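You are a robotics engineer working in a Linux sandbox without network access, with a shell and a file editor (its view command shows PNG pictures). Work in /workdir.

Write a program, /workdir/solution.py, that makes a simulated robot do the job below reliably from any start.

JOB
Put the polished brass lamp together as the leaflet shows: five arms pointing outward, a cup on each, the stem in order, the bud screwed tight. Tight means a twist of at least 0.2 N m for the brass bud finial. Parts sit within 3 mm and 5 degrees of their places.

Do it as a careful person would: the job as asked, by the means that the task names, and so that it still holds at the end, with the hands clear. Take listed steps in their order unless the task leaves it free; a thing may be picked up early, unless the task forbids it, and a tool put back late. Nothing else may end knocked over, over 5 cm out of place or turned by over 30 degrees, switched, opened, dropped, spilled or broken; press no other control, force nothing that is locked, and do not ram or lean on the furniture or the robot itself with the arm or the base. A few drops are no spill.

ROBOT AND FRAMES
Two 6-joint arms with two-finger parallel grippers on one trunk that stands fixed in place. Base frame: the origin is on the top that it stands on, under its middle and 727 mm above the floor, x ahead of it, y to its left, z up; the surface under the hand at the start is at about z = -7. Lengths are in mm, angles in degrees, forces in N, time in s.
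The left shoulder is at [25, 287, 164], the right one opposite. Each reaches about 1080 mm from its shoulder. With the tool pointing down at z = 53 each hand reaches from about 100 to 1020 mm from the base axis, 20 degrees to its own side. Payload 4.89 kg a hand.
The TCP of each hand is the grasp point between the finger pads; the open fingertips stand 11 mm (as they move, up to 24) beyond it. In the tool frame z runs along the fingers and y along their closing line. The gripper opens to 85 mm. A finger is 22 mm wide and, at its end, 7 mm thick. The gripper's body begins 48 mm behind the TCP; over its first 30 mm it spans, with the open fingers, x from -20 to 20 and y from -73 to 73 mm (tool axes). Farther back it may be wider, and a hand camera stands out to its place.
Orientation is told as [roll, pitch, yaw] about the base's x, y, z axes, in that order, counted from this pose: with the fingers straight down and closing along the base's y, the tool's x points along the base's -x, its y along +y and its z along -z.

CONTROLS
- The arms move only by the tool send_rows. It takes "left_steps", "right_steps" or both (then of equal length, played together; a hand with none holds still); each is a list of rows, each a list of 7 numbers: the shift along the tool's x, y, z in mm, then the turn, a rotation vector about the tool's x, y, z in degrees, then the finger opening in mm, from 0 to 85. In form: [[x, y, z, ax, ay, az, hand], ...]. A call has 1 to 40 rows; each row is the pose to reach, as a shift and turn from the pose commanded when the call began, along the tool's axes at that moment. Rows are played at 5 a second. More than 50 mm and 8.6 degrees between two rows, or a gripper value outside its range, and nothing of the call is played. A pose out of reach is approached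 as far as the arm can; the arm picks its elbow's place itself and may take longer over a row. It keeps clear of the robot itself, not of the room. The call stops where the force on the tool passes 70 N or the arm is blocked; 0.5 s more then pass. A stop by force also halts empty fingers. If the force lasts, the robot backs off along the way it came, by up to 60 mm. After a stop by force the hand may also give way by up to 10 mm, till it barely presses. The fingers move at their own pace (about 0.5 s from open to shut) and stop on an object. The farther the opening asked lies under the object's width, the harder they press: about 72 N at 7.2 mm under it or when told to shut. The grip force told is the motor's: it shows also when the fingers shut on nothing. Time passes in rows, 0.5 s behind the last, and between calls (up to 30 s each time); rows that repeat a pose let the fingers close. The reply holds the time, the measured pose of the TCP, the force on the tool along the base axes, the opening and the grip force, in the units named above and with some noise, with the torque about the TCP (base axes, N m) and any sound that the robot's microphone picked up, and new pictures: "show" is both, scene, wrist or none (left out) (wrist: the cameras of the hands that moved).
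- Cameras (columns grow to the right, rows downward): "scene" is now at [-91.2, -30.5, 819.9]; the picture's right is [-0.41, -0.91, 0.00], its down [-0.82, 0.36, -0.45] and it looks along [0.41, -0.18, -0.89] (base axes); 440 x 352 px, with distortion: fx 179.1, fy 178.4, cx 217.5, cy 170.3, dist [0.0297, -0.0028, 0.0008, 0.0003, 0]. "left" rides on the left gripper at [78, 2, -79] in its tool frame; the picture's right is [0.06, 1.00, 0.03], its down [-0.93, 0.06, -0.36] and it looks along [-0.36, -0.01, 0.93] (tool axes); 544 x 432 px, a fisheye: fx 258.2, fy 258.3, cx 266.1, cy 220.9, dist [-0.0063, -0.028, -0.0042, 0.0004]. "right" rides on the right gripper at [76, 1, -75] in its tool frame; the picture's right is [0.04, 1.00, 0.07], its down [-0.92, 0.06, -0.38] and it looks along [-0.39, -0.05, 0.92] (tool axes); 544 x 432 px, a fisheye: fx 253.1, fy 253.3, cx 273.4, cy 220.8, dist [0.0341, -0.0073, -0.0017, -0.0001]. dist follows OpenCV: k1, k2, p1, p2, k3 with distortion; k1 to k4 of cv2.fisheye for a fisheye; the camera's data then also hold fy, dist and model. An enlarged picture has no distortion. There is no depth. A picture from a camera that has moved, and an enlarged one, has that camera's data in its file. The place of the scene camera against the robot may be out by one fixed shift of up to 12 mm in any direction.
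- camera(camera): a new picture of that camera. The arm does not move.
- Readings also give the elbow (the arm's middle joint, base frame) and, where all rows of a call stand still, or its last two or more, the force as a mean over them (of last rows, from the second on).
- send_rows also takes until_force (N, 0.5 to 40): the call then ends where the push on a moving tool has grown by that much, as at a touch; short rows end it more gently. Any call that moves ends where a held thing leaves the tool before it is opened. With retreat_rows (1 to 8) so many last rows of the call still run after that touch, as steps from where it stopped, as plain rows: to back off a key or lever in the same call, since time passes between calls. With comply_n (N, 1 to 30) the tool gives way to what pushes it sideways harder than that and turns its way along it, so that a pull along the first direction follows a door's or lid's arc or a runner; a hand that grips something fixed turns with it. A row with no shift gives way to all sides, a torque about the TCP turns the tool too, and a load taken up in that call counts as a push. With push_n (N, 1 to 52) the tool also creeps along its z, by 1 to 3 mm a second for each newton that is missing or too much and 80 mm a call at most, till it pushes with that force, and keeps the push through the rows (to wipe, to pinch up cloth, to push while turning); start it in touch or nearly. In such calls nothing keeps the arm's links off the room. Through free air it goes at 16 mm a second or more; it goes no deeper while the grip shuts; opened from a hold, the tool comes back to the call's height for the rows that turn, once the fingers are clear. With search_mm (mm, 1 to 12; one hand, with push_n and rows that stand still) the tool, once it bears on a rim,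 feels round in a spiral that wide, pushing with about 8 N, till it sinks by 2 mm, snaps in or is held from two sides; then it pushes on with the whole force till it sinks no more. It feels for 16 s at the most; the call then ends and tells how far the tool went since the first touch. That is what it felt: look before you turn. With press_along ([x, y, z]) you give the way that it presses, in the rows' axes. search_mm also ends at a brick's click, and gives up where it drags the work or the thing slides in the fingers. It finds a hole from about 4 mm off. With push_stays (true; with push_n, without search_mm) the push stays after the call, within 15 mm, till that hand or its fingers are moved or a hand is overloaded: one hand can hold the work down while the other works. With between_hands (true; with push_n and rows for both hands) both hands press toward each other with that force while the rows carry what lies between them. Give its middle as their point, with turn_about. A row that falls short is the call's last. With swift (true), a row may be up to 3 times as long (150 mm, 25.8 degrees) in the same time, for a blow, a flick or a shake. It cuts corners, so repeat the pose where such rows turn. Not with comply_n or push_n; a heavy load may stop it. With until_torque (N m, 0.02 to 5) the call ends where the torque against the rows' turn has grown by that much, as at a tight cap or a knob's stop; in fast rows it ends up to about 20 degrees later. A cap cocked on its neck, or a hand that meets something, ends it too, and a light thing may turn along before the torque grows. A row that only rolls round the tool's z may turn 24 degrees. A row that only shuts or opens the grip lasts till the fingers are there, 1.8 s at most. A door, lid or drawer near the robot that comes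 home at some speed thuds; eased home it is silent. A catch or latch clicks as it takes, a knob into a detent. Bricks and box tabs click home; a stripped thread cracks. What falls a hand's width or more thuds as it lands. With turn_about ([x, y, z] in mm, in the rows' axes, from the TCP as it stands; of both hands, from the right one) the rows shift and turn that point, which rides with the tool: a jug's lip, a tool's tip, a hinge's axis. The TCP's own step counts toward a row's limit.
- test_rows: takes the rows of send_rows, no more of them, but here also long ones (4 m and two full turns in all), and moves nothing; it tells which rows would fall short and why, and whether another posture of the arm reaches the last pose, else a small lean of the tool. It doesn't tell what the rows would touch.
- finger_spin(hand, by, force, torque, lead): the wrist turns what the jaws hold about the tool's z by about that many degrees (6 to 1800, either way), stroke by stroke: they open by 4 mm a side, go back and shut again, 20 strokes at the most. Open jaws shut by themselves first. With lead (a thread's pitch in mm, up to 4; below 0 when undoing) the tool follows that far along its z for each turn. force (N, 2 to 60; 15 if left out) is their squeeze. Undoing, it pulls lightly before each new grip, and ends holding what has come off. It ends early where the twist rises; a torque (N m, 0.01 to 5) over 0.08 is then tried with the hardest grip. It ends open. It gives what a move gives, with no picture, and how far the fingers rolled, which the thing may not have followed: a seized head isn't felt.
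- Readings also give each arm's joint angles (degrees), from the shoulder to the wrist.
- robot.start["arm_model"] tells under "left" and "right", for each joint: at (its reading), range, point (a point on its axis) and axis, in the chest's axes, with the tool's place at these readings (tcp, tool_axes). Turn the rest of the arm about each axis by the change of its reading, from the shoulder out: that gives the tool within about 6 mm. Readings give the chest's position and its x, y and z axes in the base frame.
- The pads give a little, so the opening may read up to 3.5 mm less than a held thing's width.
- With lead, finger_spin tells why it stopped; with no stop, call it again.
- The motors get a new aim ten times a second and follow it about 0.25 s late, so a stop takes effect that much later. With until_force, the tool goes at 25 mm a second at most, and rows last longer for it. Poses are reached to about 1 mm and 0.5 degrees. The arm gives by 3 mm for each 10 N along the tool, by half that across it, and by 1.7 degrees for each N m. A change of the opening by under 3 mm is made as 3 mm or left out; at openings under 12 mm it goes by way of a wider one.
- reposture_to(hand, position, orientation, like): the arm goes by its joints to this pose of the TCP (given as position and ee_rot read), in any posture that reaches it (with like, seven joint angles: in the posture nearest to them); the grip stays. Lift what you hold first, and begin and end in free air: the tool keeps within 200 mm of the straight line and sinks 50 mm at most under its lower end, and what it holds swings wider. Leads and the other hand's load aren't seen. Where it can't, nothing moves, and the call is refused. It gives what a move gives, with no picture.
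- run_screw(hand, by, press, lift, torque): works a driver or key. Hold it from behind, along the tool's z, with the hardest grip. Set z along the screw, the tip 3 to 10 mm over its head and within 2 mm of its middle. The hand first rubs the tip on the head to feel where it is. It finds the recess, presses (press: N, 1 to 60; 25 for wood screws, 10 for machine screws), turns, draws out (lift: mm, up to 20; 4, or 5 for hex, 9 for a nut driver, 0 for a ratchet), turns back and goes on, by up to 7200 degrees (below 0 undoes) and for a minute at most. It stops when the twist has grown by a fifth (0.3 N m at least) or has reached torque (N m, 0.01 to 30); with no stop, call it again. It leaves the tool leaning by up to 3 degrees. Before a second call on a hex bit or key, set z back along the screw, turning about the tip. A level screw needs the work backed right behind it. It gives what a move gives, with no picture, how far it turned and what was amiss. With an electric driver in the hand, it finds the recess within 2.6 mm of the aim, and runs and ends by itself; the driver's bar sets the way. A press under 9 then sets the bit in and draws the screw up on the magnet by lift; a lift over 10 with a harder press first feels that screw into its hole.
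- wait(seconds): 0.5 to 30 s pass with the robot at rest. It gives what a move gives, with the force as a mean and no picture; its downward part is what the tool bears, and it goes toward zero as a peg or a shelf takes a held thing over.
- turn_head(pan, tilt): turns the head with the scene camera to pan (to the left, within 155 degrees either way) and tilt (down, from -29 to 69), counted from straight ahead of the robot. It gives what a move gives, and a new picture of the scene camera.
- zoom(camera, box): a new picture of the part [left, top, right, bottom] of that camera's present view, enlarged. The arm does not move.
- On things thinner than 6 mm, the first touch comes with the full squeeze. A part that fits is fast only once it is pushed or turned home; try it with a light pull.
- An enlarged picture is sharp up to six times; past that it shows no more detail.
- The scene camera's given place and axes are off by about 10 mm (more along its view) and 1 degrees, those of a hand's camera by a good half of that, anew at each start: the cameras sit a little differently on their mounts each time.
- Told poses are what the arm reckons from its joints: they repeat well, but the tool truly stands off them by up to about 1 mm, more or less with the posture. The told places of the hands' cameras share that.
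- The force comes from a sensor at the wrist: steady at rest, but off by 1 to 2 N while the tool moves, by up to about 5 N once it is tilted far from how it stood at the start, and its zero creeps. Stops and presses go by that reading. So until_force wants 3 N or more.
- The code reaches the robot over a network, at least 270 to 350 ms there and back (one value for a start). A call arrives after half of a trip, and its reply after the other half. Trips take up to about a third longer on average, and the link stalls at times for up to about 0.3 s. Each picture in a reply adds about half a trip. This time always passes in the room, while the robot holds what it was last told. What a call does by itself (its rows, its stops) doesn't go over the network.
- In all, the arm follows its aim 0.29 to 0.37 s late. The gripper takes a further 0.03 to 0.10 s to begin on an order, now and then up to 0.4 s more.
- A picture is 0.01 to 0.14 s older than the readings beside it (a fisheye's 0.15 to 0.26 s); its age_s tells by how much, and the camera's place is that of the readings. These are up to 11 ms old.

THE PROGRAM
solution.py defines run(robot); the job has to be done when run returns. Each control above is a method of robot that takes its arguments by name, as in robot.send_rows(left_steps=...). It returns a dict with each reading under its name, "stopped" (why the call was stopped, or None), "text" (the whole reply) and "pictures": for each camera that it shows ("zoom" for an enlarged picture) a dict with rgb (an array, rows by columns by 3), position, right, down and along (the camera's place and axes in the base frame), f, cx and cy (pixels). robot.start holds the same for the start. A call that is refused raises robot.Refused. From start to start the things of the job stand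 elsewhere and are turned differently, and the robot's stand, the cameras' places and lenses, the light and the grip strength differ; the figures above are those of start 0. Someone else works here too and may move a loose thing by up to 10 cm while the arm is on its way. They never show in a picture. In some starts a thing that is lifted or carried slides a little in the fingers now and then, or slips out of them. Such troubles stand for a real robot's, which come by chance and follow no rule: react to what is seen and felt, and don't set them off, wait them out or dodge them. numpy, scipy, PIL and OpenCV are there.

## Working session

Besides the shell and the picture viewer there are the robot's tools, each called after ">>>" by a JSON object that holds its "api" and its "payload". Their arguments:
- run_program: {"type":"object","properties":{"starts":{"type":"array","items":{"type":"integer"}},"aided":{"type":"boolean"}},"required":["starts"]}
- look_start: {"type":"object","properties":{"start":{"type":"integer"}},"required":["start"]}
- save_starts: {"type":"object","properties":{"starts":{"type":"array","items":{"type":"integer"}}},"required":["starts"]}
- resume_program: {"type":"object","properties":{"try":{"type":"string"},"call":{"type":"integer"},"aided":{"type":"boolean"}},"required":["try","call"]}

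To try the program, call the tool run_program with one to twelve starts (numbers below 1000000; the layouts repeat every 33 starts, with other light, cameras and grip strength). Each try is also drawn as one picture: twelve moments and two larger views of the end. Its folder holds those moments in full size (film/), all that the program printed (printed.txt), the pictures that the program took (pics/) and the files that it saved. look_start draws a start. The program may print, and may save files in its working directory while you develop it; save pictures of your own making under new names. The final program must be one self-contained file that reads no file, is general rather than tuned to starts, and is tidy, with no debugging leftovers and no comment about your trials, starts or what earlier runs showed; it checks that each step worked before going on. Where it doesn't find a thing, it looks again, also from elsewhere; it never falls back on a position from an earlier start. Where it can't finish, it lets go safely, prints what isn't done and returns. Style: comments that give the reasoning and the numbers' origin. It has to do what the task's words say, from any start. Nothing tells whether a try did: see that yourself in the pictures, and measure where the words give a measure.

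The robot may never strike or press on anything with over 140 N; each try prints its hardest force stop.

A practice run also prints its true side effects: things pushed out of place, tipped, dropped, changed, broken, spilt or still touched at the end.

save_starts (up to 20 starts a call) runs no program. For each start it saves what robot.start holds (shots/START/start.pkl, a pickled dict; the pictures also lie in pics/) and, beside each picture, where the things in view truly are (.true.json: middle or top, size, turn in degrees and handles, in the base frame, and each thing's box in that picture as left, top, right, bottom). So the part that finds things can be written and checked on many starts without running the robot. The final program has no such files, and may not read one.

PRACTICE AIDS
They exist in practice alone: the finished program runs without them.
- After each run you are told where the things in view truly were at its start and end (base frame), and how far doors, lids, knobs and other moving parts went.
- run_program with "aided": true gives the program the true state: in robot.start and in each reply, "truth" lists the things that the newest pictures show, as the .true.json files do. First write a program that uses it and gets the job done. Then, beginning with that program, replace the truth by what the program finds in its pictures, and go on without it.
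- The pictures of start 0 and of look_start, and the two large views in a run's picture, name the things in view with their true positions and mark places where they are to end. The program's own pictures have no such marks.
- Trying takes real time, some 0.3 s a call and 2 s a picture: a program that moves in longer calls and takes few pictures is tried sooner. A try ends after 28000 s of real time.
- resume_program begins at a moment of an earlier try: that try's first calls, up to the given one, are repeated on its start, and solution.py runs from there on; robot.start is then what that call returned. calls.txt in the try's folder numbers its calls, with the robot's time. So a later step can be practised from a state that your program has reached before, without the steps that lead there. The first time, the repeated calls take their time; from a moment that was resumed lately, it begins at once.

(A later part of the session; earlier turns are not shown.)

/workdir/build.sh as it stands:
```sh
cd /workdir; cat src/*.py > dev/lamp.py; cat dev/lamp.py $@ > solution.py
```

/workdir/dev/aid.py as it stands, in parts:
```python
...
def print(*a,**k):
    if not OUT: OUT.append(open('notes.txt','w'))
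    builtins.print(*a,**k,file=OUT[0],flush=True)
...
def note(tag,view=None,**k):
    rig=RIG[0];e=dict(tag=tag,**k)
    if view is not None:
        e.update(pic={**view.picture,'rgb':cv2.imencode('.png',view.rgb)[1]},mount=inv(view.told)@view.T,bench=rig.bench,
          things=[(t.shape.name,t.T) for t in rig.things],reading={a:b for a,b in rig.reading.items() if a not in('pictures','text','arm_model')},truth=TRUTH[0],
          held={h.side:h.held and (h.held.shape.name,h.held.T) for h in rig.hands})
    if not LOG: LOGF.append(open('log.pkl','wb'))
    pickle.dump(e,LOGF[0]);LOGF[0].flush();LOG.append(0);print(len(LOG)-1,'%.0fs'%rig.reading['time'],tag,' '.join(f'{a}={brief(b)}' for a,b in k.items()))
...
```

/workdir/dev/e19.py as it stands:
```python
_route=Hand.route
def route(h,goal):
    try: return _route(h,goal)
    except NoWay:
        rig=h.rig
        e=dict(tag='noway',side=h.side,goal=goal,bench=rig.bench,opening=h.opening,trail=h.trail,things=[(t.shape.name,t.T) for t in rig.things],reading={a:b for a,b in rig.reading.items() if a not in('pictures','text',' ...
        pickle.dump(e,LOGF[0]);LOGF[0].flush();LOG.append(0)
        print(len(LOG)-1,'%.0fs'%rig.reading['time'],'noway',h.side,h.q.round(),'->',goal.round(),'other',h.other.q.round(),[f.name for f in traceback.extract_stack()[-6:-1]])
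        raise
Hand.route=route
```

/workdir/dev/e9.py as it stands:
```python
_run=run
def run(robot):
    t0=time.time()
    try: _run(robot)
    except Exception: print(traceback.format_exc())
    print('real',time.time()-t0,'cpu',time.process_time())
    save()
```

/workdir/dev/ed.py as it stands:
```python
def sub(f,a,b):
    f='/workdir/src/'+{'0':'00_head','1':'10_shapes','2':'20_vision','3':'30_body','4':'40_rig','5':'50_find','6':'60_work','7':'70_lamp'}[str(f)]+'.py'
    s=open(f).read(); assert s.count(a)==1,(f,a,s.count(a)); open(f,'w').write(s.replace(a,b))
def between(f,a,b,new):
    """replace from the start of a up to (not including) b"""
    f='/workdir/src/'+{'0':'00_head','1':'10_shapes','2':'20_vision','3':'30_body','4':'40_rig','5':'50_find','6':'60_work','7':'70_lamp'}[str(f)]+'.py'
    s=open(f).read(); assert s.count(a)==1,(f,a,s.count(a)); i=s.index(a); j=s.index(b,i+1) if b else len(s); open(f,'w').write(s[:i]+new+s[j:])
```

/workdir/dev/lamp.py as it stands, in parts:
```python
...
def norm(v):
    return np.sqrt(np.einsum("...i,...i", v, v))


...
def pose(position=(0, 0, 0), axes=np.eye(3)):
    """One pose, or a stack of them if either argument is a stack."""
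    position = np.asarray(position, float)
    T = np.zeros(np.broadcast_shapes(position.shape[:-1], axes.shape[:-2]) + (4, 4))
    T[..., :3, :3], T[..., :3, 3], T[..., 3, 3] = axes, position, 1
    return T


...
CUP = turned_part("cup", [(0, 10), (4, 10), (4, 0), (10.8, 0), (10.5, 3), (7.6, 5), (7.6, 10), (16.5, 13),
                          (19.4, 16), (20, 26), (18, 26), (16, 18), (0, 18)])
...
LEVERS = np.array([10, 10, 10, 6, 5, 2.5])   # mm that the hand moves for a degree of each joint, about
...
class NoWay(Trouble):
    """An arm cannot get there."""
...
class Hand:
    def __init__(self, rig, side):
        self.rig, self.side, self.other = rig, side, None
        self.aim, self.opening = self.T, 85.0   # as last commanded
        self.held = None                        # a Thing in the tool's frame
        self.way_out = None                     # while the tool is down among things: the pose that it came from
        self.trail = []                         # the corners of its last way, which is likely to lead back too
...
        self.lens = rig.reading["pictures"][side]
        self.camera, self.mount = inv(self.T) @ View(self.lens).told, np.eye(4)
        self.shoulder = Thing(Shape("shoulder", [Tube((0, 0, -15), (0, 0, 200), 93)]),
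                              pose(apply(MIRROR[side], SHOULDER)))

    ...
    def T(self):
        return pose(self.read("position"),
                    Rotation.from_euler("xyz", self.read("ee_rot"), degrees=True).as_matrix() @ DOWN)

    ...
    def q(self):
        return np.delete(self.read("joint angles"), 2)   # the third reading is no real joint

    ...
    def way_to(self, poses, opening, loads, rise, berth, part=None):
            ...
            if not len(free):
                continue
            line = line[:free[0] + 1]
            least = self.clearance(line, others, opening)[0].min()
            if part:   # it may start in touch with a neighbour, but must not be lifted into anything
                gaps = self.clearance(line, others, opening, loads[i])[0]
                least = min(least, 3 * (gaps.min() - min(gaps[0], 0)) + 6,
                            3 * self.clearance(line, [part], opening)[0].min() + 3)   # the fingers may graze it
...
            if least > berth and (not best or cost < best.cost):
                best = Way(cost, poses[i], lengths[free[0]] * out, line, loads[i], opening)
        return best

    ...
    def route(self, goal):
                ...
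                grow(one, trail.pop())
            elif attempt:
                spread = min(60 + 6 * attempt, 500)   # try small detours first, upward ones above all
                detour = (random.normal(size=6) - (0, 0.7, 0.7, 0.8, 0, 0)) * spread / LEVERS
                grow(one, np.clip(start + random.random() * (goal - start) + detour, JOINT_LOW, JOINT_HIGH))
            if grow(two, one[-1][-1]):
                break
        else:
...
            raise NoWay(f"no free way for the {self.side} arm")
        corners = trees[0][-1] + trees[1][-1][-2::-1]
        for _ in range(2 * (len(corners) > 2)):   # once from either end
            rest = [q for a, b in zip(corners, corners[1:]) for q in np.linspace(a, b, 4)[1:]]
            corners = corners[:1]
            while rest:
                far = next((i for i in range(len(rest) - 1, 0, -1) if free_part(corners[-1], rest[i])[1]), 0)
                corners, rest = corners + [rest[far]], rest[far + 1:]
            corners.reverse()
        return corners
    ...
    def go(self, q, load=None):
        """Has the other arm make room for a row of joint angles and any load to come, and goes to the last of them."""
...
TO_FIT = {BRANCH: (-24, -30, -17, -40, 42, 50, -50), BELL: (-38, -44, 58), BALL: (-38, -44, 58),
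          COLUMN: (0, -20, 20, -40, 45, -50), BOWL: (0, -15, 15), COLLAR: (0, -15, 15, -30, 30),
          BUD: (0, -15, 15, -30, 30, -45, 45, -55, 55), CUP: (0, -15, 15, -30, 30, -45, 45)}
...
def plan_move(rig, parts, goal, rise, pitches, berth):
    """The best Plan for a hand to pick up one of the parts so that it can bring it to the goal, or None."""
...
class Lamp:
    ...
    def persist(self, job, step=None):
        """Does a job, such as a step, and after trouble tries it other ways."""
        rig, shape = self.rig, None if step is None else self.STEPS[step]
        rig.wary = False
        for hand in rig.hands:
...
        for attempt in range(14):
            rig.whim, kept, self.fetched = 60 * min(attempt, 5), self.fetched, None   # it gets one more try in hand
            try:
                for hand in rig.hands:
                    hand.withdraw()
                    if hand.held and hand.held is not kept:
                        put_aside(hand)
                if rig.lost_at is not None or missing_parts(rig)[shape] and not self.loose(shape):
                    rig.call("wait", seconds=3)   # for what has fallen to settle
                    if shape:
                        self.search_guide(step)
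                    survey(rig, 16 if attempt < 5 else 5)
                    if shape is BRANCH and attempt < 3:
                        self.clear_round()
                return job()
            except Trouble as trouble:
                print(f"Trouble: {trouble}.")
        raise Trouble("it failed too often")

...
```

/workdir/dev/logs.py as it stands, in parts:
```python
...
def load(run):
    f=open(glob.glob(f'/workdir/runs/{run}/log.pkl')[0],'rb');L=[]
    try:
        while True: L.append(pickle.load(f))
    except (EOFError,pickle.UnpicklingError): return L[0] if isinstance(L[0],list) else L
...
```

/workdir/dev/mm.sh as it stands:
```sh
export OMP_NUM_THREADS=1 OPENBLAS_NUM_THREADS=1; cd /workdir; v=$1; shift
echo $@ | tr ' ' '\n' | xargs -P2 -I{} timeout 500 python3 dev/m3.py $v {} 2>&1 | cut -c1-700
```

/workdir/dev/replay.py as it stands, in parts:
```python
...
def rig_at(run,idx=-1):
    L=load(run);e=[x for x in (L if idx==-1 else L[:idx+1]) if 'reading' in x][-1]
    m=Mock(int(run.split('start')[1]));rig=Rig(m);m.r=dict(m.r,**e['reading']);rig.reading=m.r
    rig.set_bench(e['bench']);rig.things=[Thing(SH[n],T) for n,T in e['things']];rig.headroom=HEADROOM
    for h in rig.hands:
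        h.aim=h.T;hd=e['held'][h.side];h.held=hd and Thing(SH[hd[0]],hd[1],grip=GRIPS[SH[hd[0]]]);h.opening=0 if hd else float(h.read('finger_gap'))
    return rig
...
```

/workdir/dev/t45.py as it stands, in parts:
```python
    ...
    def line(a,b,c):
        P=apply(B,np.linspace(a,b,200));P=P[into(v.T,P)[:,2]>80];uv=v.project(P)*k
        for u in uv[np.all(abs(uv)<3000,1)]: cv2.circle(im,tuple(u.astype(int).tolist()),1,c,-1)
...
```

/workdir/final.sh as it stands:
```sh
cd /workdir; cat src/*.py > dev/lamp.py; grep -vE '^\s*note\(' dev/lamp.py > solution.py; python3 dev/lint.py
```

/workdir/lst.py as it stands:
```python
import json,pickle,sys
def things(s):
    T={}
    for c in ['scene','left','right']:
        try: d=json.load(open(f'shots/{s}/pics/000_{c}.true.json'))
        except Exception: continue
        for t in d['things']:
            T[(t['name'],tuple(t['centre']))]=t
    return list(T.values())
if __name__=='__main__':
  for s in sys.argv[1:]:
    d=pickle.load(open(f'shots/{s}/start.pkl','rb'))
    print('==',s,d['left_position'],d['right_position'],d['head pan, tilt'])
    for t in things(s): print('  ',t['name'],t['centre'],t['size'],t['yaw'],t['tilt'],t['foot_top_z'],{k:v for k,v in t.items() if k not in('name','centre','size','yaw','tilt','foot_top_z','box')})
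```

```bash
cd /workdir/dev && python3 - <<'E'
from ed import *
sub(4,"""which is likely to lead back too
""","""which is likely to lead back too
        self.dead_ends = []                     # joint angles that no way was found to during this step
""")
sub(4,"""            cost = costs[i] + 30 * slant + 1.5 * max(12 - least, 0) ** 2
""","""            # A free pose may lie in a pocket. Each vain search for a way there outweighs a fair grip's whole cost.
            vain = sum(norm((end - line[-1]) * LEVERS) < 150 for end in self.dead_ends)
            cost = costs[i] + 30 * slant + 1.5 * max(12 - least, 0) ** 2 + 300 * vain
""")
sub(4,"""            raise NoWay(f"no free way for the {self.side} arm")
""","""            self.dead_ends.append(goal)
            raise NoWay(f"no free way for the {self.side} arm")
""")
sub(7,"""        rig.wary = False
""","""        rig.wary = False
        for hand in rig.hands:
            hand.dead_ends = []
""")
E
cd /workdir && cat src/*.py > dev/lamp.py && cat > dev/t52.py <<'E'
from replay import *
import lamp as M
M.note=lambda *a,**k:None
run,i='050_start9916',194
e=load(run)[i];rig=rig_at(run,i)
cup=min([t for t in rig.things if t.shape is CUP],key=lambda t:t.T[2,3]);goal=pose((241.5,20.9,119))
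for k in range(3):
    p=plan_move(rig,[cup],goal,37,TO_FIT[CUP],3);print(k,round(p.cost),p.hand.side,p.pitch,p.take.q[-1].round())
    p.hand.opening=p.take.opening
    try: p.hand.go(p.take.q,p.take.load);print('got there');break
    except NoWay as x: print(x);rig.whim+=60
E
cd dev && OMP_NUM_THREADS=1 python3 t52.py; cd ..; diff <(grep -vE '^\s*note\(' dev/lamp.py) pics/final_048.py
```

```text
0 184 left 15 [107.   2. 127.  92. 122. 145.]
no free way for the left arm
1 513 left 15 [107.   2. 127.  92. 122. 145.]
no free way for the left arm
2 345 right -45 [  85.   27.   94.  122.  112. -131.]
got there
807d806
<         self.dead_ends = []                     # joint angles that no way was found to during this step
914,916c913
<             # A free pose may lie in a pocket. Each vain search for a way there outweighs a fair grip's whole cost.
<             vain = sum(norm((end - line[-1]) * LEVERS) < 150 for end in self.dead_ends)
<             cost = costs[i] + 30 * slant + 1.5 * max(12 - least, 0) ** 2 + 300 * vain
---
>             cost = costs[i] + 30 * slant + 1.5 * max(12 - least, 0) ** 2
1038d1034
<             self.dead_ends.append(goal)
2230,2231d2225
<         for hand in rig.hands:
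<             hand.dead_ends = []
```

```bash
cd /workdir/dev && python3 - <<'E'
from ed import *
sub(4,"Each vain search for a way there outweighs a fair grip's whole cost.","After a vain search for a way there, any other pose comes first.")
sub(4,"+ 300 * vain","+ 1000 * vain")
E
cd /workdir && cat src/*.py > dev/lamp.py && (cd dev && OMP_NUM_THREADS=1 python3 t52.py) && (sh dev/mm.sh q $(seq 0 32) > pics/mock_051.txt 2>&1; cut -c1-150 pics/mock_051.txt)
```

```text
0 184 left 15 [107.   2. 127.  92. 122. 145.]
no free way for the left arm
1 339 right -45 [  85.   27.   94.  122.  112. -131.]
got there
Still running in the background as job /tmp/bash_jobs.1000/22517e1f663b (pid 18896).
```

```bash
cd /workdir && cut -c1-110 pics/mock_051.txt; sh final.sh | grep -v '^word'; awk 'length>120' solution.py | wc -l; grep -c "note(" solution.py; diff solution.py pics/final_048.py; cp solution.py pics/final_051.py
```

```text
1 ok 19 36s - [-108. -243.]
0 ok 18 37s - [  13. -182.]
3 ok 17 33s - [  11. -266.]
2 ok 18 37s - [  12. -233.]
4 ok 17 37s - [ -89. -181.]
5 ok 16 47s - [ -54. -247.]
6 ok 17 29s - FOOT [  80. -270.] [  80. -270.]
8 ok 17 33s - [  21. -160.]
7 ok 16 85s - FOOT [ -70. -220.] [ -70. -220.]
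9 ok 16 39s - [   9. -213.]
11 ok 18 42s - NOSIDE ('r',[41,39,91],[120,0,125,125,90,0]) [  -1. -137.]
10 ok 17 53s - [   4. -198.]
13 ok 18 42s - [ -43. -253.]
12 ok 16 55s - [-133. -237.]
14 ok 17 63s - ('r',[11,5,94],[-66,12,115,42,70,62]) NOSIDE [  -5. -239.]
15 ok 17 93s - FOOT [  60. -300.] [  60. -300.] ('l',[59,21,86],[120,0,125,125,90,0])
16 ok 17 45s - [  -5. -171.]
17 ok 17 35s - [ -91. -185.]
18 ok 18 54s - [  -2. -268.]
19 ok 18 36s - [ -13. -225.] lcup40!ROUGH
20 ok 17 38s - [ -13. -245.]
21 ok 16 44s - [-122. -158.]
23 ok 19 42s - [ -25. -230.]
22 ok 20 96s - rcup20!ROUGH ('l',[52,34,78],[135,15,110,125,90,0]) [ -13. -203.]
24 ok 17 45s - [-128. -164.]
25 ok 17 32s - rbud40!ROUGH [  20. -187.]
26 ok 17 33s - [ -44. -270.]
27 ok 17 39s - [  -2. -210.]
28 ok 17 45s - [  13. -215.]
29 ok 17 38s - [ -12. -238.]
31 ok 17 34s - [ -31. -243.]
30 ok 16 76s - FOOT [ -20. -210.] [ -20. -210.]
32 ok 17 57s - [  20. -276.]
unused top []
unused attrs set()
unused in edges {'eye'}
unused in edges {'eye'}
unused in find_mat {'score'}
unused in move_away {'moved'}
2287 lines
0
0
807d806
<         self.dead_ends = []                     # joint angles that no way was found to during this step
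914,916c913
<             # A free pose may lie in a pocket. After a vain search for a way there, any other pose comes first.
<             vain = sum(norm((end - line[-1]) * LEVERS) < 150 for end in self.dead_ends)
<             cost = costs[i] + 30 * slant + 1.5 * max(12 - least, 0) ** 2 + 1000 * vain
---
>             cost = costs[i] + 30 * slant + 1.5 * max(12 - least, 0) ** 2
1038d1034
<             self.dead_ends.append(goal)
2230,2231d2225
<         for hand in rig.hands:
<             hand.dead_ends = []
```

>>> {"api": "run_program", "payload": {"starts": [13216,13204,13200,13207,13210,13214,13219,13222,13224,13225,13230,13232]}}

```text
start 13216: the program ran to its end; ended at 1215 s after 484 calls; force stops 0; side effects: none; picture: runs/051_start13216/film.png
truly, at the start (base frame, mm): branch lamp foot middle [312.0, -58.0, 137.0], turned -66.0 degrees; brass lamp arm middle [171.0, 85.0, 41.0], turned 102.0 degrees; brass lamp arm middle [226.0, 97.0, 41.0], turned 102.0 degrees; brass lamp arm middle [280.0, 110.0, 41.0], turned 102.0 degrees; brass lamp arm middle [335.0, 122.0, 41.0], turned 102.0 degrees; brass lamp arm middle [390.0, 133.0, 41.0], turned 102.0 degrees; small oil cup middle [83.0, 219.0, 10.0], turned 171.0 degrees; small oil cup middle [204.0, 211.0, 17.0], turned 118.0 degrees; small oil cup middle [374.0, 303.0, 17.0], turned -131.0 degrees; small oil cup middle [287.0, 276.0, 17.0], turned -149.0 degrees; small oil cup middle [460.0, -230.0, 17.0], turned -9.0 degrees; brass bell piece middle [251.0, -380.0, 17.0], turned -152.0 degrees; brass ball piece middle [322.0, 204.0, 18.0], turned 34.0 degrees; brass column middle [329.0, -436.0, 30.0], turned 117.0 degrees; large oil bowl middle [364.0, -502.0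, 21.0], turned -167.0 degrees; brass collar middle [343.0, -235.0, 12.0], turned 135.0 degrees
truly, at the end (base frame, mm): branch lamp foot middle [313.0, -59.0, 137.0], turned -66.0 degrees; brass lamp arm middle [348.0, 1.0, 105.0], turned 60.0 degrees; brass lamp arm middle [380.0, -74.0, 105.0], turned -12.0 degrees; brass lamp arm middle [319.0, -128.0, 105.0], turned -84.0 degrees; brass lamp arm middle [249.0, -86.0, 105.0], turned -156.0 degrees; brass lamp arm middle [267.0, -7.0, 105.0], turned 132.0 degrees; small oil cup middle [243.0, 21.0, 132.0], turned -26.0 degrees; small oil cup middle [216.0, -101.0, 132.0], turned 125.0 degrees; small oil cup middle [416.0, -81.0, 132.0], turned 57.0 degrees; small oil cup middle [366.0, 32.0, 132.0], turned 82.0 degrees; small oil cup middle [324.0, -164.0, 132.0], turned 27.0 degrees; brass bell piece middle [312.0, -58.0, 115.0], turned 100.0 degrees; brass ball piece middle [313.0, -59.0, 142.0], turned -168.0 degrees; brass column middle [313.0, -59.0, 181.0], turned 4.0 degrees; large oil bowl middle [313.0, -59.0, 224.0], turned -87.0 degrees; brass collar middle [313.0, -59.0, 249.0], turned 164.0 degrees
The lamp is together.

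start 13204: the program ran to its end; ended at 1180 s after 437 calls; force stops 0; side effects: none; picture: runs/051_start13204/film.png
truly, at the start (base frame, mm): branch lamp foot middle [222.0, -45.0, 134.0], turned 41.0 degrees; brass lamp arm middle [186.0, 134.0, 37.0], turned 94.0 degrees; brass lamp arm middle [242.0, 138.0, 37.0], turned 94.0 degrees; brass lamp arm middle [298.0, 142.0, 37.0], turned 94.0 degrees; brass lamp arm middle [354.0, 146.0, 37.0], turned 94.0 degrees; brass lamp arm middle [410.0, 150.0, 37.0], turned 94.0 degrees; small oil cup middle [224.0, -406.0, 14.0], turned 120.0 degrees; small oil cup middle [377.0, -267.0, 14.0], turned -70.0 degrees; small oil cup middle [379.0, 323.0, 14.0], turned -12.0 degrees; small oil cup middle [303.0, 248.0, 14.0], turned 55.0 degrees; small oil cup middle [409.0, 237.0, 14.0], turned -164.0 degrees; brass bell piece middle [153.0, 279.0, 14.0], turned 139.0 degrees; brass ball piece middle [311.0, 308.0, 15.0], turned -84.0 degrees; brass column middle [140.0, -323.0, 7.0], turned -86.0 degrees; large oil bowl middle [471.0, -437.0, 18.0], turned 2.0 degrees; brass collar middle [252.0, -298.0, 9.0], turned 114.0 degrees
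truly, at the end (base frame, mm): branch lamp foot middle [222.0, -45.0, 134.0], turned 41.0 degrees; brass lamp arm middle [186.0, -104.0, 102.0], turned -121.0 degrees; brass lamp arm middle [268.0, -97.0, 102.0], turned -49.0 degrees; brass lamp arm middle [155.0, -30.0, 102.0], turned 167.0 degrees; brass lamp arm middle [286.0, -18.0, 102.0], turned 23.0 degrees; brass lamp arm middle [217.0, 24.0, 102.0], turned 95.0 degrees; small oil cup middle [214.0, 60.0, 129.0], turned -155.0 degrees; small oil cup middle [291.0, -124.0, 129.0], turned 41.0 degrees; small oil cup middle [120.0, -22.0, 129.0], turned 165.0 degrees; small oil cup middle [320.0, -5.0, 129.0], turned -93.0 degrees; small oil cup middle [167.0, -135.0, 129.0], turned -35.0 degrees; brass bell piece middle [223.0, -45.0, 111.0], turned -59.0 degrees; brass ball piece middle [222.0, -46.0, 138.0], turned 48.0 degrees; brass column middle [222.0, -45.0, 178.0], turned 86.0 degrees; large oil bowl middle [222.0, -46.0, 221.0], turned 75.0 degrees; brass collar middle [222.0, -45.0, 246.0], turned 121.0 degrees
The lamp is together.

start 13200: the program ran to its end; ended at 1141 s after 416 calls; force stops 0; side effects: none; picture: runs/051_start13200/film.png
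truly, at the start (base frame, mm): branch lamp foot middle [312.0, -113.0, 135.0], turned -118.0 degrees; brass lamp arm middle [189.0, 70.0, 39.0], turned 90.0 degrees; brass lamp arm middle [245.0, 70.0, 39.0], turned 90.0 degrees; brass lamp arm middle [301.0, 69.0, 39.0], turned 90.0 degrees; brass lamp arm middle [357.0, 69.0, 39.0], turned 90.0 degrees; brass lamp arm middle [413.0, 69.0, 39.0], turned 90.0 degrees; small oil cup middle [47.0, 184.0, 6.0], turned -101.0 degrees; small oil cup middle [270.0, 239.0, 15.0], turned -53.0 degrees; small oil cup middle [293.0, 173.0, 15.0], turned -161.0 degrees; small oil cup middle [392.0, 243.0, 15.0], turned -122.0 degrees; small oil cup middle [393.0, 182.0, 15.0], turned -177.0 degrees; brass ball piece middle [499.0, -265.0, 7.0], turned 95.0 degrees; brass column middle [226.0, -324.0, 28.0], turned -26.0 degrees; large oil bowl middle [364.0, -490.0, 19.0], turned 18.0 degrees; brass collar middle [251.0, -240.0, 10.0], turned 11.0 degrees; brass bud finial middle [196.0, -189.0, 16.0], turned -178.0 degrees
truly, at the end (base frame, mm): branch lamp foot middle [312.0, -113.0, 135.0], turned -119.0 degrees; brass lamp arm middle [326.0, -45.0, 103.0], turned 79.0 degrees; brass lamp arm middle [381.0, -106.0, 103.0], turned 7.0 degrees; brass lamp arm middle [341.0, -177.0, 103.0], turned -65.0 degrees; brass lamp arm middle [261.0, -160.0, 103.0], turned -137.0 degrees; brass lamp arm middle [251.0, -79.0, 103.0], turned 150.0 degrees; small oil cup middle [333.0, -10.0, 130.0], turned 167.0 degrees; small oil cup middle [220.0, -61.0, 130.0], turned -144.0 degrees; small oil cup middle [417.0, -102.0, 130.0], turned 95.0 degrees; small oil cup middle [234.0, -185.0, 130.0], turned -20.0 degrees; small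 oil cup middle [356.0, -210.0, 130.0], turned 177.0 degrees; brass bell piece middle [312.0, -113.0, 113.0], turned 63.0 degrees; brass ball piece middle [312.0, -114.0, 140.0], turned 122.0 degrees; large oil bowl middle [312.0, -113.0, 223.0], turned 85.0 degrees; brass collar middle [312.0, -113.0, 248.0], turned -32.0 degrees; brass bud finial middle [312.0, -113.0, 287.0], turned -171.0 degrees
The lamp is together.

start 13207: the program ran to its end; ended at 1195 s after 413 calls; force stops 0; side effects: none; picture: runs/051_start13207/film.png
truly, at the start (base frame, mm): branch lamp foot middle [244.0, -145.0, 138.0], turned 71.0 degrees; brass lamp arm middle [252.0, 110.0, 43.0], turned 84.0 degrees; brass lamp arm middle [307.0, 104.0, 43.0], turned 84.0 degrees; brass lamp arm middle [363.0, 98.0, 43.0], turned 84.0 degrees; brass lamp arm middle [419.0, 92.0, 43.0], turned 84.0 degrees; brass lamp arm middle [474.0, 86.0, 43.0], turned 84.0 degrees; small oil cup middle [96.0, 174.0, 9.0], turned -57.0 degrees; small oil cup middle [472.0, 169.0, 18.0], turned 138.0 degrees; small oil cup middle [417.0, -169.0, 18.0], turned -10.0 degrees; small oil cup middle [357.0, 10.0, 18.0], turned 141.0 degrees; small oil cup middle [183.0, -356.0, 18.0], turned 35.0 degrees; brass bell piece middle [388.0, 201.0, 18.0], turned 66.0 degrees; brass ball piece middle [415.0, 251.0, 19.0], turned 5.0 degrees; brass column middle [277.0, -290.0, 31.0], turned 70.0 degrees; large oil bowl middle [360.0, -472.0, 22.0], turned 55.0 degrees; brass collar middle [188.0, -281.0, 13.0], turned -147.0 degrees
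truly, at the end (base frame, mm): branch lamp foot middle [272.0, -113.0, 138.0], turned 71.0 degrees; brass lamp arm middle [206.0, -133.0, 107.0], turned -163.0 degrees; brass lamp arm middle [271.0, -182.0, 107.0], turned -91.0 degrees; brass lamp arm middle [338.0, -135.0, 107.0], turned -19.0 degrees; brass lamp arm middle [232.0, -56.0, 107.0], turned 125.0 degrees; brass lamp arm middle [314.0, -57.0, 107.0], turned 53.0 degrees; small oil cup middle [372.0, -146.0, 133.0], turned 54.0 degrees; small oil cup middle [271.0, -218.0, 133.0], turned -132.0 degrees; small oil cup middle [172.0, -144.0, 133.0], turned 6.0 degrees; small oil cup middle [211.0, -27.0, 133.0], turned 126.0 degrees; small oil cup middle [335.0, -28.0, 133.0], turned -23.0 degrees; brass bell piece middle [272.0, -113.0, 116.0], turned 35.0 degrees; brass ball piece middle [272.0, -112.0, 143.0], turned 136.0 degrees; brass column middle [272.0, -113.0, 183.0], turned 162.0 degrees; large oil bowl middle [273.0, -112.0, 226.0], turned 125.0 degrees; brass collar middle [272.0, -113.0, 251.0], turned 174.0 degrees
The lamp is together.

start 13210: the program ran to its end; ended at 1297 s after 443 calls; force stops 0; side effects: none; picture: runs/051_start13210/film.png
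truly, at the start (base frame, mm): branch lamp foot middle [314.0, -47.0, 135.0], turned 161.0 degrees; brass lamp arm middle [190.0, 146.0, 38.0], turned 92.0 degrees; brass lamp arm middle [246.0, 148.0, 38.0], turned 92.0 degrees; brass lamp arm middle [302.0, 150.0, 38.0], turned 92.0 degrees; brass lamp arm middle [358.0, 153.0, 38.0], turned 92.0 degrees; brass lamp arm middle [414.0, 155.0, 38.0], turned 92.0 degrees; small oil cup middle [42.0, 227.0, 5.0], turned -58.0 degrees; small oil cup middle [227.0, 321.0, 14.0], turned -75.0 degrees; small oil cup middle [299.0, 283.0, 14.0], turned -145.0 degrees; small oil cup middle [206.0, -474.0, 14.0], turned 147.0 degrees; small oil cup middle [413.0, 236.0, 14.0], turned -79.0 degrees; brass bell piece middle [428.0, -155.0, 14.0], turned -7.0 degrees; brass ball piece middle [178.0, 14.0, 15.0], turned -79.0 degrees; brass column middle [396.0, -464.0, 27.0], turned 115.0 degrees; large oil bowl middle [466.0, -337.0, 18.0], turned -74.0 degrees; brass collar middle [322.0, -500.0, 5.0], turned 134.0 degrees
truly, at the end (base frame, mm): branch lamp foot middle [314.0, -47.0, 134.0], turned 161.0 degrees; brass lamp arm middle [337.0, 19.0, 103.0], turned 71.0 degrees; brass lamp arm middle [384.0, -49.0, 103.0], turned -1.0 degrees; brass lamp arm middle [334.0, -113.0, 103.0], turned -73.0 degrees; brass lamp arm middle [257.0, -87.0, 103.0], turned -145.0 degrees; brass lamp arm middle [259.0, -5.0, 103.0], turned 143.0 degrees; small oil cup middle [231.0, 17.0, 129.0], turned -165.0 degrees; small oil cup middle [228.0, -107.0, 129.0], turned -120.0 degrees; small oil cup middle [419.0, -49.0, 129.0], turned 92.0 degrees; small oil cup middle [349.0, 53.0, 129.0], turned 127.0 degrees; small oil cup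 middle [345.0, -149.0, 129.0], turned -73.0 degrees; brass bell piece middle [314.0, -47.0, 112.0], turned 13.0 degrees; brass ball piece middle [314.0, -46.0, 139.0], turned 130.0 degrees; brass column middle [315.0, -47.0, 179.0], turned 172.0 degrees; large oil bowl middle [314.0, -47.0, 222.0], turned -26.0 degrees; brass collar middle [315.0, -47.0, 247.0], turned -95.0 degrees
The lamp is together.

start 13214: the program ran to its end; ended at 1152 s after 436 calls; force stops 0; side effects: none; picture: runs/051_start13214/film.png
truly, at the start (base frame, mm): branch lamp foot middle [359.0, -160.0, 139.0], turned -74.0 degrees; brass lamp arm middle [220.0, 62.0, 42.0], turned 98.0 degrees; brass lamp arm middle [276.0, 70.0, 42.0], turned 98.0 degrees; brass lamp arm middle [331.0, 78.0, 42.0], turned 98.0 degrees; brass lamp arm middle [386.0, 85.0, 42.0], turned 98.0 degrees; brass lamp arm middle [442.0, 93.0, 43.0], turned 98.0 degrees; small oil cup middle [104.0, 146.0, 10.0], turned -121.0 degrees; small oil cup middle [153.0, 76.0, 12.0], turned -153.0 degrees; small oil cup middle [317.0, 187.0, 19.0], turned -9.0 degrees; small oil cup middle [381.0, 204.0, 19.0], turned 8.0 degrees; small oil cup middle [450.0, -75.0, 19.0], turned -36.0 degrees; brass bell piece middle [198.0, -447.0, 10.0], turned -147.0 degrees; brass ball piece middle [442.0, 237.0, 20.0], turned -12.0 degrees; brass column middle [371.0, -471.0, 32.0], turned 134.0 degrees; large oil bowl middle [242.0, -330.0, 23.0], turned 65.0 degrees; brass collar middle [369.0, -55.0, 14.0], turned -23.0 degrees
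truly, at the end (base frame, mm): branch lamp foot middle [359.0, -160.0, 139.0], turned -74.0 degrees; brass lamp arm middle [401.0, -105.0, 107.0], turned 52.0 degrees; brass lamp arm middle [425.0, -183.0, 107.0], turned -20.0 degrees; brass lamp arm middle [357.0, -229.0, 107.0], turned -92.0 degrees; brass lamp arm middle [293.0, -180.0, 107.0], turned -164.0 degrees; brass lamp arm middle [320.0, -103.0, 107.0], turned 125.0 degrees; small oil cup middle [258.0, -190.0, 134.0], turned 53.0 degrees; small oil cup middle [299.0, -73.0, 134.0], turned 101.0 degrees; small oil cup middle [459.0, -195.0, 134.0], turned -8.0 degrees; small oil cup middle [357.0, -265.0, 134.0], turned 37.0 degrees; small oil cup middle [424.0, -76.0, 134.0], turned 48.0 degrees; brass bell piece middle [359.0, -160.0, 116.0], turned -61.0 degrees; brass ball piece middle [359.0, -161.0, 143.0], turned -151.0 degrees; brass column middle [359.0, -159.0, 183.0], turned -166.0 degrees; large oil bowl middle [360.0, -160.0, 226.0], turned -174.0 degrees; brass collar middle [360.0, -160.0, 251.0], turned -41.0 degrees
Trouble: the bell slipped out of the fingers.
The lamp is together.

start 13219: the program ran to its end; ended at 1222 s after 467 calls; force stops 0; side effects: none; picture: runs/051_start13219/film.png
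truly, at the start (base frame, mm): branch lamp foot middle [336.0, -97.0, 140.0], turned 89.0 degrees; brass lamp arm middle [205.0, 111.0, 44.0], turned 98.0 degrees; brass lamp arm middle [260.0, 120.0, 44.0], turned 98.0 degrees; brass lamp arm middle [316.0, 127.0, 44.0], turned 98.0 degrees; brass lamp arm middle [371.0, 136.0, 44.0], turned 98.0 degrees; brass lamp arm middle [426.0, 144.0, 44.0], turned 98.0 degrees; small oil cup middle [153.0, 307.0, 13.0], turned 118.0 degrees; small oil cup middle [300.0, 287.0, 20.0], turned -96.0 degrees; small oil cup middle [396.0, 376.0, 11.0], turned -1.0 degrees; small oil cup middle [197.0, 25.0, 20.0], turned -38.0 degrees; small oil cup middle [423.0, 46.0, 20.0], turned -170.0 degrees; brass bell piece middle [225.0, -387.0, 16.0], turned 125.0 degrees; brass ball piece middle [411.0, 249.0, 21.0], turned -3.0 degrees; brass column middle [376.0, -345.0, 33.0], turned 116.0 degrees; large oil bowl middle [520.0, -451.0, 24.0], turned -123.0 degrees; brass collar middle [206.0, -234.0, 10.0], turned 168.0 degrees
truly, at the end (base frame, mm): branch lamp foot middle [336.0, -98.0, 140.0], turned 94.0 degrees; brass lamp arm middle [277.0, -61.0, 108.0], turned 148.0 degrees; brass lamp arm middle [283.0, -143.0, 108.0], turned -140.0 degrees; brass lamp arm middle [363.0, -162.0, 108.0], turned -68.0 degrees; brass lamp arm middle [406.0, -93.0, 108.0], turned 4.0 degrees; brass lamp arm middle [353.0, -30.0, 108.0], turned 76.0 degrees; small oil cup middle [362.0, 4.0, 135.0], turned -158.0 degrees; small oil cup middle [377.0, -195.0, 135.0], turned -44.0 degrees; small oil cup middle [441.0, -90.0, 135.0], turned 117.0 degrees; small oil cup middle [256.0, -166.0, 135.0], turned 72.0 degrees; small oil cup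 middle [247.0, -43.0, 135.0], turned -171.0 degrees; brass bell piece middle [336.0, -98.0, 118.0], turned 91.0 degrees; brass ball piece middle [336.0, -98.0, 145.0], turned 170.0 degrees; large oil bowl middle [336.0, -98.0, 228.0], turned -57.0 degrees; brass collar middle [337.0, -97.0, 253.0], turned -157.0 degrees; brass bud finial middle [336.0, -98.0, 292.0], turned -157.0 degrees
Trouble: the cup is no longer where it was seen.
The lamp is together.

start 13222: the program ran to its end; ended at 1565 s after 548 calls; force stops 0; side effects: none; picture: runs/051_start13222/film.png
truly, at the start (base frame, mm): branch lamp foot middle [247.0, -57.0, 134.0], turned -70.0 degrees; brass lamp arm middle [108.0, 121.0, 38.0], turned 102.0 degrees; brass lamp arm middle [163.0, 133.0, 38.0], turned 102.0 degrees; brass lamp arm middle [218.0, 144.0, 38.0], turned 102.0 degrees; brass lamp arm middle [273.0, 155.0, 38.0], turned 102.0 degrees; brass lamp arm middle [327.0, 167.0, 38.0], turned 102.0 degrees; small oil cup middle [73.0, 226.0, 14.0], turned -63.0 degrees; small oil cup middle [52.0, 82.0, 7.0], turned 93.0 degrees; small oil cup middle [108.0, 2.0, 14.0], turned -103.0 degrees; small oil cup middle [434.0, -190.0, 14.0], turned -11.0 degrees; small oil cup middle [184.0, 250.0, 14.0], turned 46.0 degrees; brass bell piece middle [188.0, -341.0, 14.0], turned -104.0 degrees; brass ball piece middle [287.0, 323.0, 15.0], turned -53.0 degrees; brass column middle [215.0, -230.0, 27.0], turned -14.0 degrees; large oil bowl middle [467.0, -331.0, 18.0], turned 101.0 degrees; brass collar middle [390.0, -444.0, 9.0], turned 5.0 degrees
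truly, at the end (base frame, mm): branch lamp foot middle [247.0, -58.0, 134.0], turned -70.0 degrees; brass lamp arm middle [204.0, -3.0, 102.0], turned 128.0 degrees; brass lamp arm middle [314.0, -76.0, 102.0], turned -16.0 degrees; brass lamp arm middle [250.0, -127.0, 102.0], turned -88.0 degrees; brass lamp arm middle [182.0, -82.0, 102.0], turned -160.0 degrees; brass lamp arm middle [286.0, 0.0, 102.0], turned 56.0 degrees; small oil cup middle [149.0, -94.0, 129.0], turned 146.0 degrees; small oil cup middle [52.0, 82.0, 7.0], turned 93.0 degrees; small oil cup middle [252.0, -163.0, 129.0], turned -51.0 degrees; small oil cup middle [349.0, -86.0, 129.0], turned 22.0 degrees; small oil cup middle [306.0, 31.0, 129.0], turned -158.0 degrees; brass bell piece middle [247.0, -57.0, 112.0], turned -99.0 degrees; brass ball piece middle [248.0, -58.0, 139.0], turned 70.0 degrees; brass column middle [247.0, -57.0, 179.0], turned -170.0 degrees; large oil bowl middle [247.0, -58.0, 221.0], turned 125.0 degrees; brass collar middle [248.0, -58.0, 246.0], turned 109.0 degrees
Trouble: the cup cannot be got at.
Trouble: the cup cannot be got at.
Trouble: the cup cannot be got at.
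Trouble: the cup cannot be got at.
Trouble: the cup cannot be got at.
Trouble: the cup cannot be got at.
Trouble: the cup cannot be got at.
Trouble: the cup cannot be got at.
Trouble: the cup cannot be got at.
Trouble: the cup cannot be got at.
Trouble: the cup cannot be got at.
Trouble: the cup cannot be got at.
Trouble: the cup cannot be got at.
Trouble: the cup cannot be got at.
Giving up, as it failed too often. Not put on: cup.

start 13224: the program ran to its end; ended at 1169 s after 425 calls; force stops 0; side effects: none; picture: runs/051_start13224/film.png
truly, at the start (base frame, mm): branch lamp foot middle [211.0, -56.0, 141.0], turned -105.0 degrees; brass lamp arm middle [216.0, 110.0, 44.0], turned 94.0 degrees; brass lamp arm middle [272.0, 113.0, 44.0], turned 94.0 degrees; brass lamp arm middle [328.0, 117.0, 44.0], turned 94.0 degrees; brass lamp arm middle [384.0, 121.0, 44.0], turned 94.0 degrees; brass lamp arm middle [440.0, 124.0, 44.0], turned 94.0 degrees; small oil cup middle [71.0, 198.0, 11.0], turned 124.0 degrees; small oil cup middle [451.0, 250.0, 20.0], turned 171.0 degrees; small oil cup middle [421.0, -172.0, 20.0], turned -8.0 degrees; small oil cup middle [321.0, 14.0, 20.0], turned 69.0 degrees; small oil cup middle [350.0, 211.0, 20.0], turned -132.0 degrees; brass bell piece middle [198.0, -377.0, 17.0], turned -105.0 degrees; brass ball piece middle [252.0, 292.0, 21.0], turned -42.0 degrees; brass column middle [212.0, -221.0, 33.0], turned 132.0 degrees; large oil bowl middle [372.0, -487.0, 24.0], turned -37.0 degrees; brass collar middle [481.0, -396.0, 15.0], turned 60.0 degrees
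truly, at the end (base frame, mm): branch lamp foot middle [211.0, -57.0, 140.0], turned -106.0 degrees; brass lamp arm middle [253.0, -112.0, 109.0], turned -52.0 degrees; brass lamp arm middle [172.0, -114.0, 109.0], turned -124.0 degrees; brass lamp arm middle [276.0, -33.0, 109.0], turned 20.0 degrees; brass lamp arm middle [144.0, -38.0, 109.0], turned 164.0 degrees; brass lamp arm middle [209.0, 13.0, 109.0], turned 92.0 degrees; small oil cup middle [110.0, -28.0, 135.0], turned 97.0 degrees; small oil cup middle [151.0, -145.0, 135.0], turned -178.0 degrees; small oil cup middle [276.0, -140.0, 136.0], turned 59.0 degrees; small oil cup middle [207.0, 49.0, 136.0], turned 20.0 degrees; small oil cup middle [310.0, -20.0, 136.0], turned -163.0 degrees; brass bell piece middle [211.0, -56.0, 118.0], turned -57.0 degrees; brass ball piece middle [211.0, -57.0, 145.0], turned 91.0 degrees; brass column middle [210.0, -57.0, 185.0], turned -178.0 degrees; large oil bowl middle [211.0, -56.0, 228.0], turned 24.0 degrees; brass collar middle [211.0, -57.0, 253.0], turned 110.0 degrees
Trouble: the fingers shut to 0 mm, which is not the cup's width.
The lamp is together.

start 13225: the program ran to its end; ended at 1132 s after 439 calls; force stops 0; side effects: none; picture: runs/051_start13225/film.png
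truly, at the start (base frame, mm): branch lamp foot middle [337.0, -51.0, 141.0], turned 3.0 degrees; brass lamp arm middle [171.0, 107.0, 45.0], turned 101.0 degrees; brass lamp arm middle [226.0, 118.0, 45.0], turned 101.0 degrees; brass lamp arm middle [281.0, 129.0, 46.0], turned 101.0 degrees; brass lamp arm middle [336.0, 140.0, 45.0], turned 101.0 degrees; brass lamp arm middle [391.0, 151.0, 45.0], turned 101.0 degrees; small oil cup middle [39.0, 211.0, 12.0], turned 145.0 degrees; small oil cup middle [355.0, 312.0, 21.0], turned -123.0 degrees; small oil cup middle [287.0, 216.0, 21.0], turned -71.0 degrees; small oil cup middle [327.0, -454.0, 21.0], turned -159.0 degrees; small oil cup middle [388.0, 245.0, 21.0], turned -56.0 degrees; brass bell piece middle [222.0, 299.0, 21.0], turned 132.0 degrees; brass ball piece middle [526.0, -51.0, 13.0], turned -18.0 degrees; brass column middle [251.0, -306.0, 34.0], turned -106.0 degrees; large oil bowl middle [403.0, -416.0, 25.0], turned -102.0 degrees; brass collar middle [327.0, -370.0, 16.0], turned 177.0 degrees
truly, at the end (base frame, mm): branch lamp foot middle [337.0, -51.0, 141.0], turned 3.0 degrees; brass lamp arm middle [294.0, 4.0, 109.0], turned 129.0 degrees; brass lamp arm middle [272.0, -75.0, 109.0], turned -159.0 degrees; brass lamp arm middle [341.0, -120.0, 109.0], turned -87.0 degrees; brass lamp arm middle [405.0, -69.0, 109.0], turned -15.0 degrees; brass lamp arm middle [376.0, 7.0, 109.0], turned 57.0 degrees; small oil cup middle [272.0, 32.0, 136.0], turned 131.0 degrees; small oil cup middle [440.0, -78.0, 136.0], turned 122.0 degrees; small oil cup middle [239.0, -88.0, 136.0], turned -90.0 degrees; small oil cup middle [395.0, 37.0, 136.0], turned -142.0 degrees; small oil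 cup middle [342.0, -156.0, 136.0], turned 47.0 degrees; brass bell piece middle [337.0, -51.0, 119.0], turned -128.0 degrees; brass ball piece middle [338.0, -50.0, 146.0], turned 91.0 degrees; brass column middle [337.0, -50.0, 186.0], turned 7.0 degrees; large oil bowl middle [337.0, -50.0, 229.0], turned -42.0 degrees; brass collar middle [337.0, -51.0, 254.0], turned -128.0 degrees
Trouble: the column slipped out of the fingers.
The lamp is together.

start 13230: the program ran to its end; ended at 1253 s after 437 calls; force stops 0; side effects: none; picture: runs/051_start13230/film.png
truly, at the start (base frame, mm): branch lamp foot middle [224.0, -141.0, 134.0], turned -163.0 degrees; brass lamp arm middle [182.0, 70.0, 38.0], turned 96.0 degrees; brass lamp arm middle [237.0, 76.0, 38.0], turned 98.0 degrees; brass lamp arm middle [293.0, 82.0, 38.0], turned 96.0 degrees; brass lamp arm middle [349.0, 88.0, 38.0], turned 96.0 degrees; brass lamp arm middle [405.0, 94.0, 38.0], turned 96.0 degrees; small oil cup middle [74.0, 187.0, 5.0], turned -25.0 degrees; small oil cup middle [247.0, -504.0, 14.0], turned -80.0 degrees; small oil cup middle [313.0, -28.0, 14.0], turned 2.0 degrees; small oil cup middle [351.0, 184.0, 14.0], turned 116.0 degrees; small oil cup middle [397.0, -169.0, 14.0], turned 178.0 degrees; brass bell piece middle [270.0, 202.0, 14.0], turned -157.0 degrees; brass ball piece middle [334.0, 245.0, 15.0], turned -162.0 degrees; brass column middle [246.0, -384.0, 27.0], turned 124.0 degrees; large oil bowl middle [391.0, -459.0, 18.0], turned 179.0 degrees; brass collar middle [215.0, -281.0, 9.0], turned 127.0 degrees
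truly, at the end (base frame, mm): branch lamp foot middle [296.0, -129.0, 134.0], turned -163.0 degrees; brass lamp arm middle [353.0, -89.0, 102.0], turned 35.0 degrees; brass lamp arm middle [352.0, -171.0, 102.0], turned -37.0 degrees; brass lamp arm middle [274.0, -195.0, 102.0], turned -109.0 degrees; brass lamp arm middle [227.0, -129.0, 102.0], turned 179.0 degrees; brass lamp arm middle [276.0, -63.0, 102.0], turned 107.0 degrees; small oil cup middle [382.0, -191.0, 129.0], turned 88.0 degrees; small oil cup middle [383.0, -69.0, 129.0], turned 1.0 degrees; small oil cup middle [191.0, -129.0, 129.0], turned 51.0 degrees; small oil cup middle [263.0, -229.0, 129.0], turned -123.0 degrees; small oil cup middle [265.0, -28.0, 129.0], turned 6.0 degrees; brass bell piece middle [297.0, -130.0, 112.0], turned 13.0 degrees; brass ball piece middle [297.0, -129.0, 139.0], turned -9.0 degrees; brass column middle [297.0, -129.0, 179.0], turned -124.0 degrees; large oil bowl middle [297.0, -129.0, 221.0], turned -128.0 degrees; brass collar middle [297.0, -129.0, 246.0], turned 100.0 degrees
Trouble: the fingers shut to 0 mm, which is not the bell's width.
The lamp is together.

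start 13232: the program ran to its end; ended at 1298 s after 492 calls; force stops 0; side effects: none; picture: runs/051_start13232/film.png
truly, at the start (base frame, mm): branch lamp foot middle [342.0, -131.0, 140.0], turned 0.0 degrees; brass lamp arm middle [158.0, 114.0, 44.0], turned 101.0 degrees; brass lamp arm middle [213.0, 125.0, 44.0], turned 101.0 degrees; brass lamp arm middle [268.0, 136.0, 45.0], turned 101.0 degrees; brass lamp arm middle [323.0, 147.0, 45.0], turned 101.0 degrees; brass lamp arm middle [378.0, 158.0, 44.0], turned 101.0 degrees; small oil cup middle [33.0, 140.0, 11.0], turned -77.0 degrees; small oil cup middle [155.0, 329.0, 11.0], turned -7.0 degrees; small oil cup middle [328.0, 305.0, 20.0], turned 17.0 degrees; small oil cup middle [300.0, -423.0, 20.0], turned -137.0 degrees; small oil cup middle [315.0, 244.0, 20.0], turned -105.0 degrees; brass bell piece middle [203.0, 36.0, 20.0], turned 48.0 degrees; brass ball piece middle [458.0, -189.0, 21.0], turned -112.0 degrees; brass column middle [359.0, -447.0, 33.0], turned -88.0 degrees; large oil bowl middle [236.0, -331.0, 24.0], turned -24.0 degrees; brass collar middle [359.0, -272.0, 15.0], turned 76.0 degrees
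truly, at the end (base frame, mm): branch lamp foot middle [342.0, -131.0, 140.0], turned 0.0 degrees; brass lamp arm middle [302.0, -75.0, 109.0], turned 126.0 degrees; brass lamp arm middle [276.0, -152.0, 109.0], turned -162.0 degrees; brass lamp arm middle [342.0, -201.0, 109.0], turned -90.0 degrees; brass lamp arm middle [408.0, -153.0, 109.0], turned -18.0 degrees; brass lamp arm middle [384.0, -75.0, 109.0], turned 54.0 degrees; small oil cup middle [242.0, -164.0, 135.0], turned 61.0 degrees; small oil cup middle [281.0, -46.0, 135.0], turned -161.0 degrees; small oil cup middle [442.0, -165.0, 135.0], turned 19.0 degrees; small oil cup middle [405.0, -47.0, 135.0], turned -90.0 degrees; small oil cup middle [341.0, -237.0, 135.0], turned -50.0 degrees; brass bell piece middle [342.0, -132.0, 118.0], turned -90.0 degrees; brass ball piece middle [342.0, -131.0, 145.0], turned -101.0 degrees; brass column middle [343.0, -131.0, 185.0], turned -33.0 degrees; large oil bowl middle [342.0, -131.0, 228.0], turned 142.0 degrees; brass collar middle [342.0, -131.0, 253.0], turned 58.0 degrees
Trouble: the bell slipped out of the fingers.
Trouble: the fingers shut to 0 mm, which is not the bell's width.
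The lamp is together.
```

```bash
cd /workdir && cp -r src pics/src_051 && sh build.sh dev/aid.py dev/e19.py dev/e9.py && grep -n "cup" runs/047_start6622/notes.txt | grep "recognise\|pick" | cut -c1-170 | head -20
```

```text
32:31 89s recognise place=[460.41 -199.63 5.99] best=cup [434.2 -189.9 1.0 t0.0 h0.0] share=0.817 proof=55.4 rival=6.26 in_view=0.844 propped=False
35:34 113s recognise place=[77.44 229.91 14.99] best=cup [72.6 224.1 1.0 t0.0 h-0.0] share=0.895 proof=76.4 rival=36.3 in_view=1 propped=False
37:36 113s recognise place=[174.22 251.99 14.99] best=cup [183.1 247.9 1.0 t0.0 h-0.0] share=0.895 proof=76.7 rival=12.3 in_view=1 propped=False
39:38 113s recognise place=[39.22 85.87 5.99] best=cup [59.3 80.6 5.2 t71.3 h-174.4] share=0.636 proof=17.8 rival=0 in_view=1 propped=False
43:42 113s recognise place=[93.16 9.14 5.99] best=cup [108.9 0.1 1.0 t0.0 h0.0] share=0.862 proof=71.3 rival=14.3 in_view=1 propped=False
47:46 113s recognise place=[61.25 66.47 5.99] best=cup [57.0 80.3 1.6 t62.3 h-167.4] share=0.821 proof=46.4 rival=0 in_view=1 propped=False
54:53 179s pick side=right part=cup T=[111.2 0.4 36.8 t165.0 h6.3] out=[0.00 0.00 105.00] cost=83.4 pitch=-15
58:57 220s pick side=right part=cup T=[47.0 80.1 23.2 t160.0 h45.0] out=[25.39 25.39 98.67] cost=306 pitch=None
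63:62 267s recognise place=[332.37 -258.86 14.99] best=cup [344.3 -256.8 12.6 t67.1 h-90.3] share=0.776 proof=30.9 rival=3.27 in_view=1 propped=False
248:240 1456s pick side=right part=cup T=[592.9 -431.9 28.0 t180.0 h120.0] out=[0.00 0.00 90.00] cost=75.7 pitch=0
255:247 1493s pick side=right part=cup T=[434.2 -189.9 37.0 t180.0 h-93.6] out=[0.00 0.00 90.00] cost=39.8 pitch=0
262:254 1527s pick side=right part=cup T=[72.6 224.1 37.0 t180.0 h31.7] out=[0.00 0.00 90.00] cost=176 pitch=0
269:261 1607s pick side=right part=cup T=[180.8 247.4 36.8 t165.0 h-167.7] out=[0.00 0.00 90.00] cost=178 pitch=-15
276:268 1647s pick side=right part=cup T=[329.6 -274.0 34.7 t162.2 h-147.1] out=[0.00 0.00 90.00] cost=232 pitch=55
282:274 1689s pick side=right part=cup T=[476.4 -68.0 28.0 t180.0 h150.0] out=[0.00 0.00 90.00] cost=73.5 pitch=0
```

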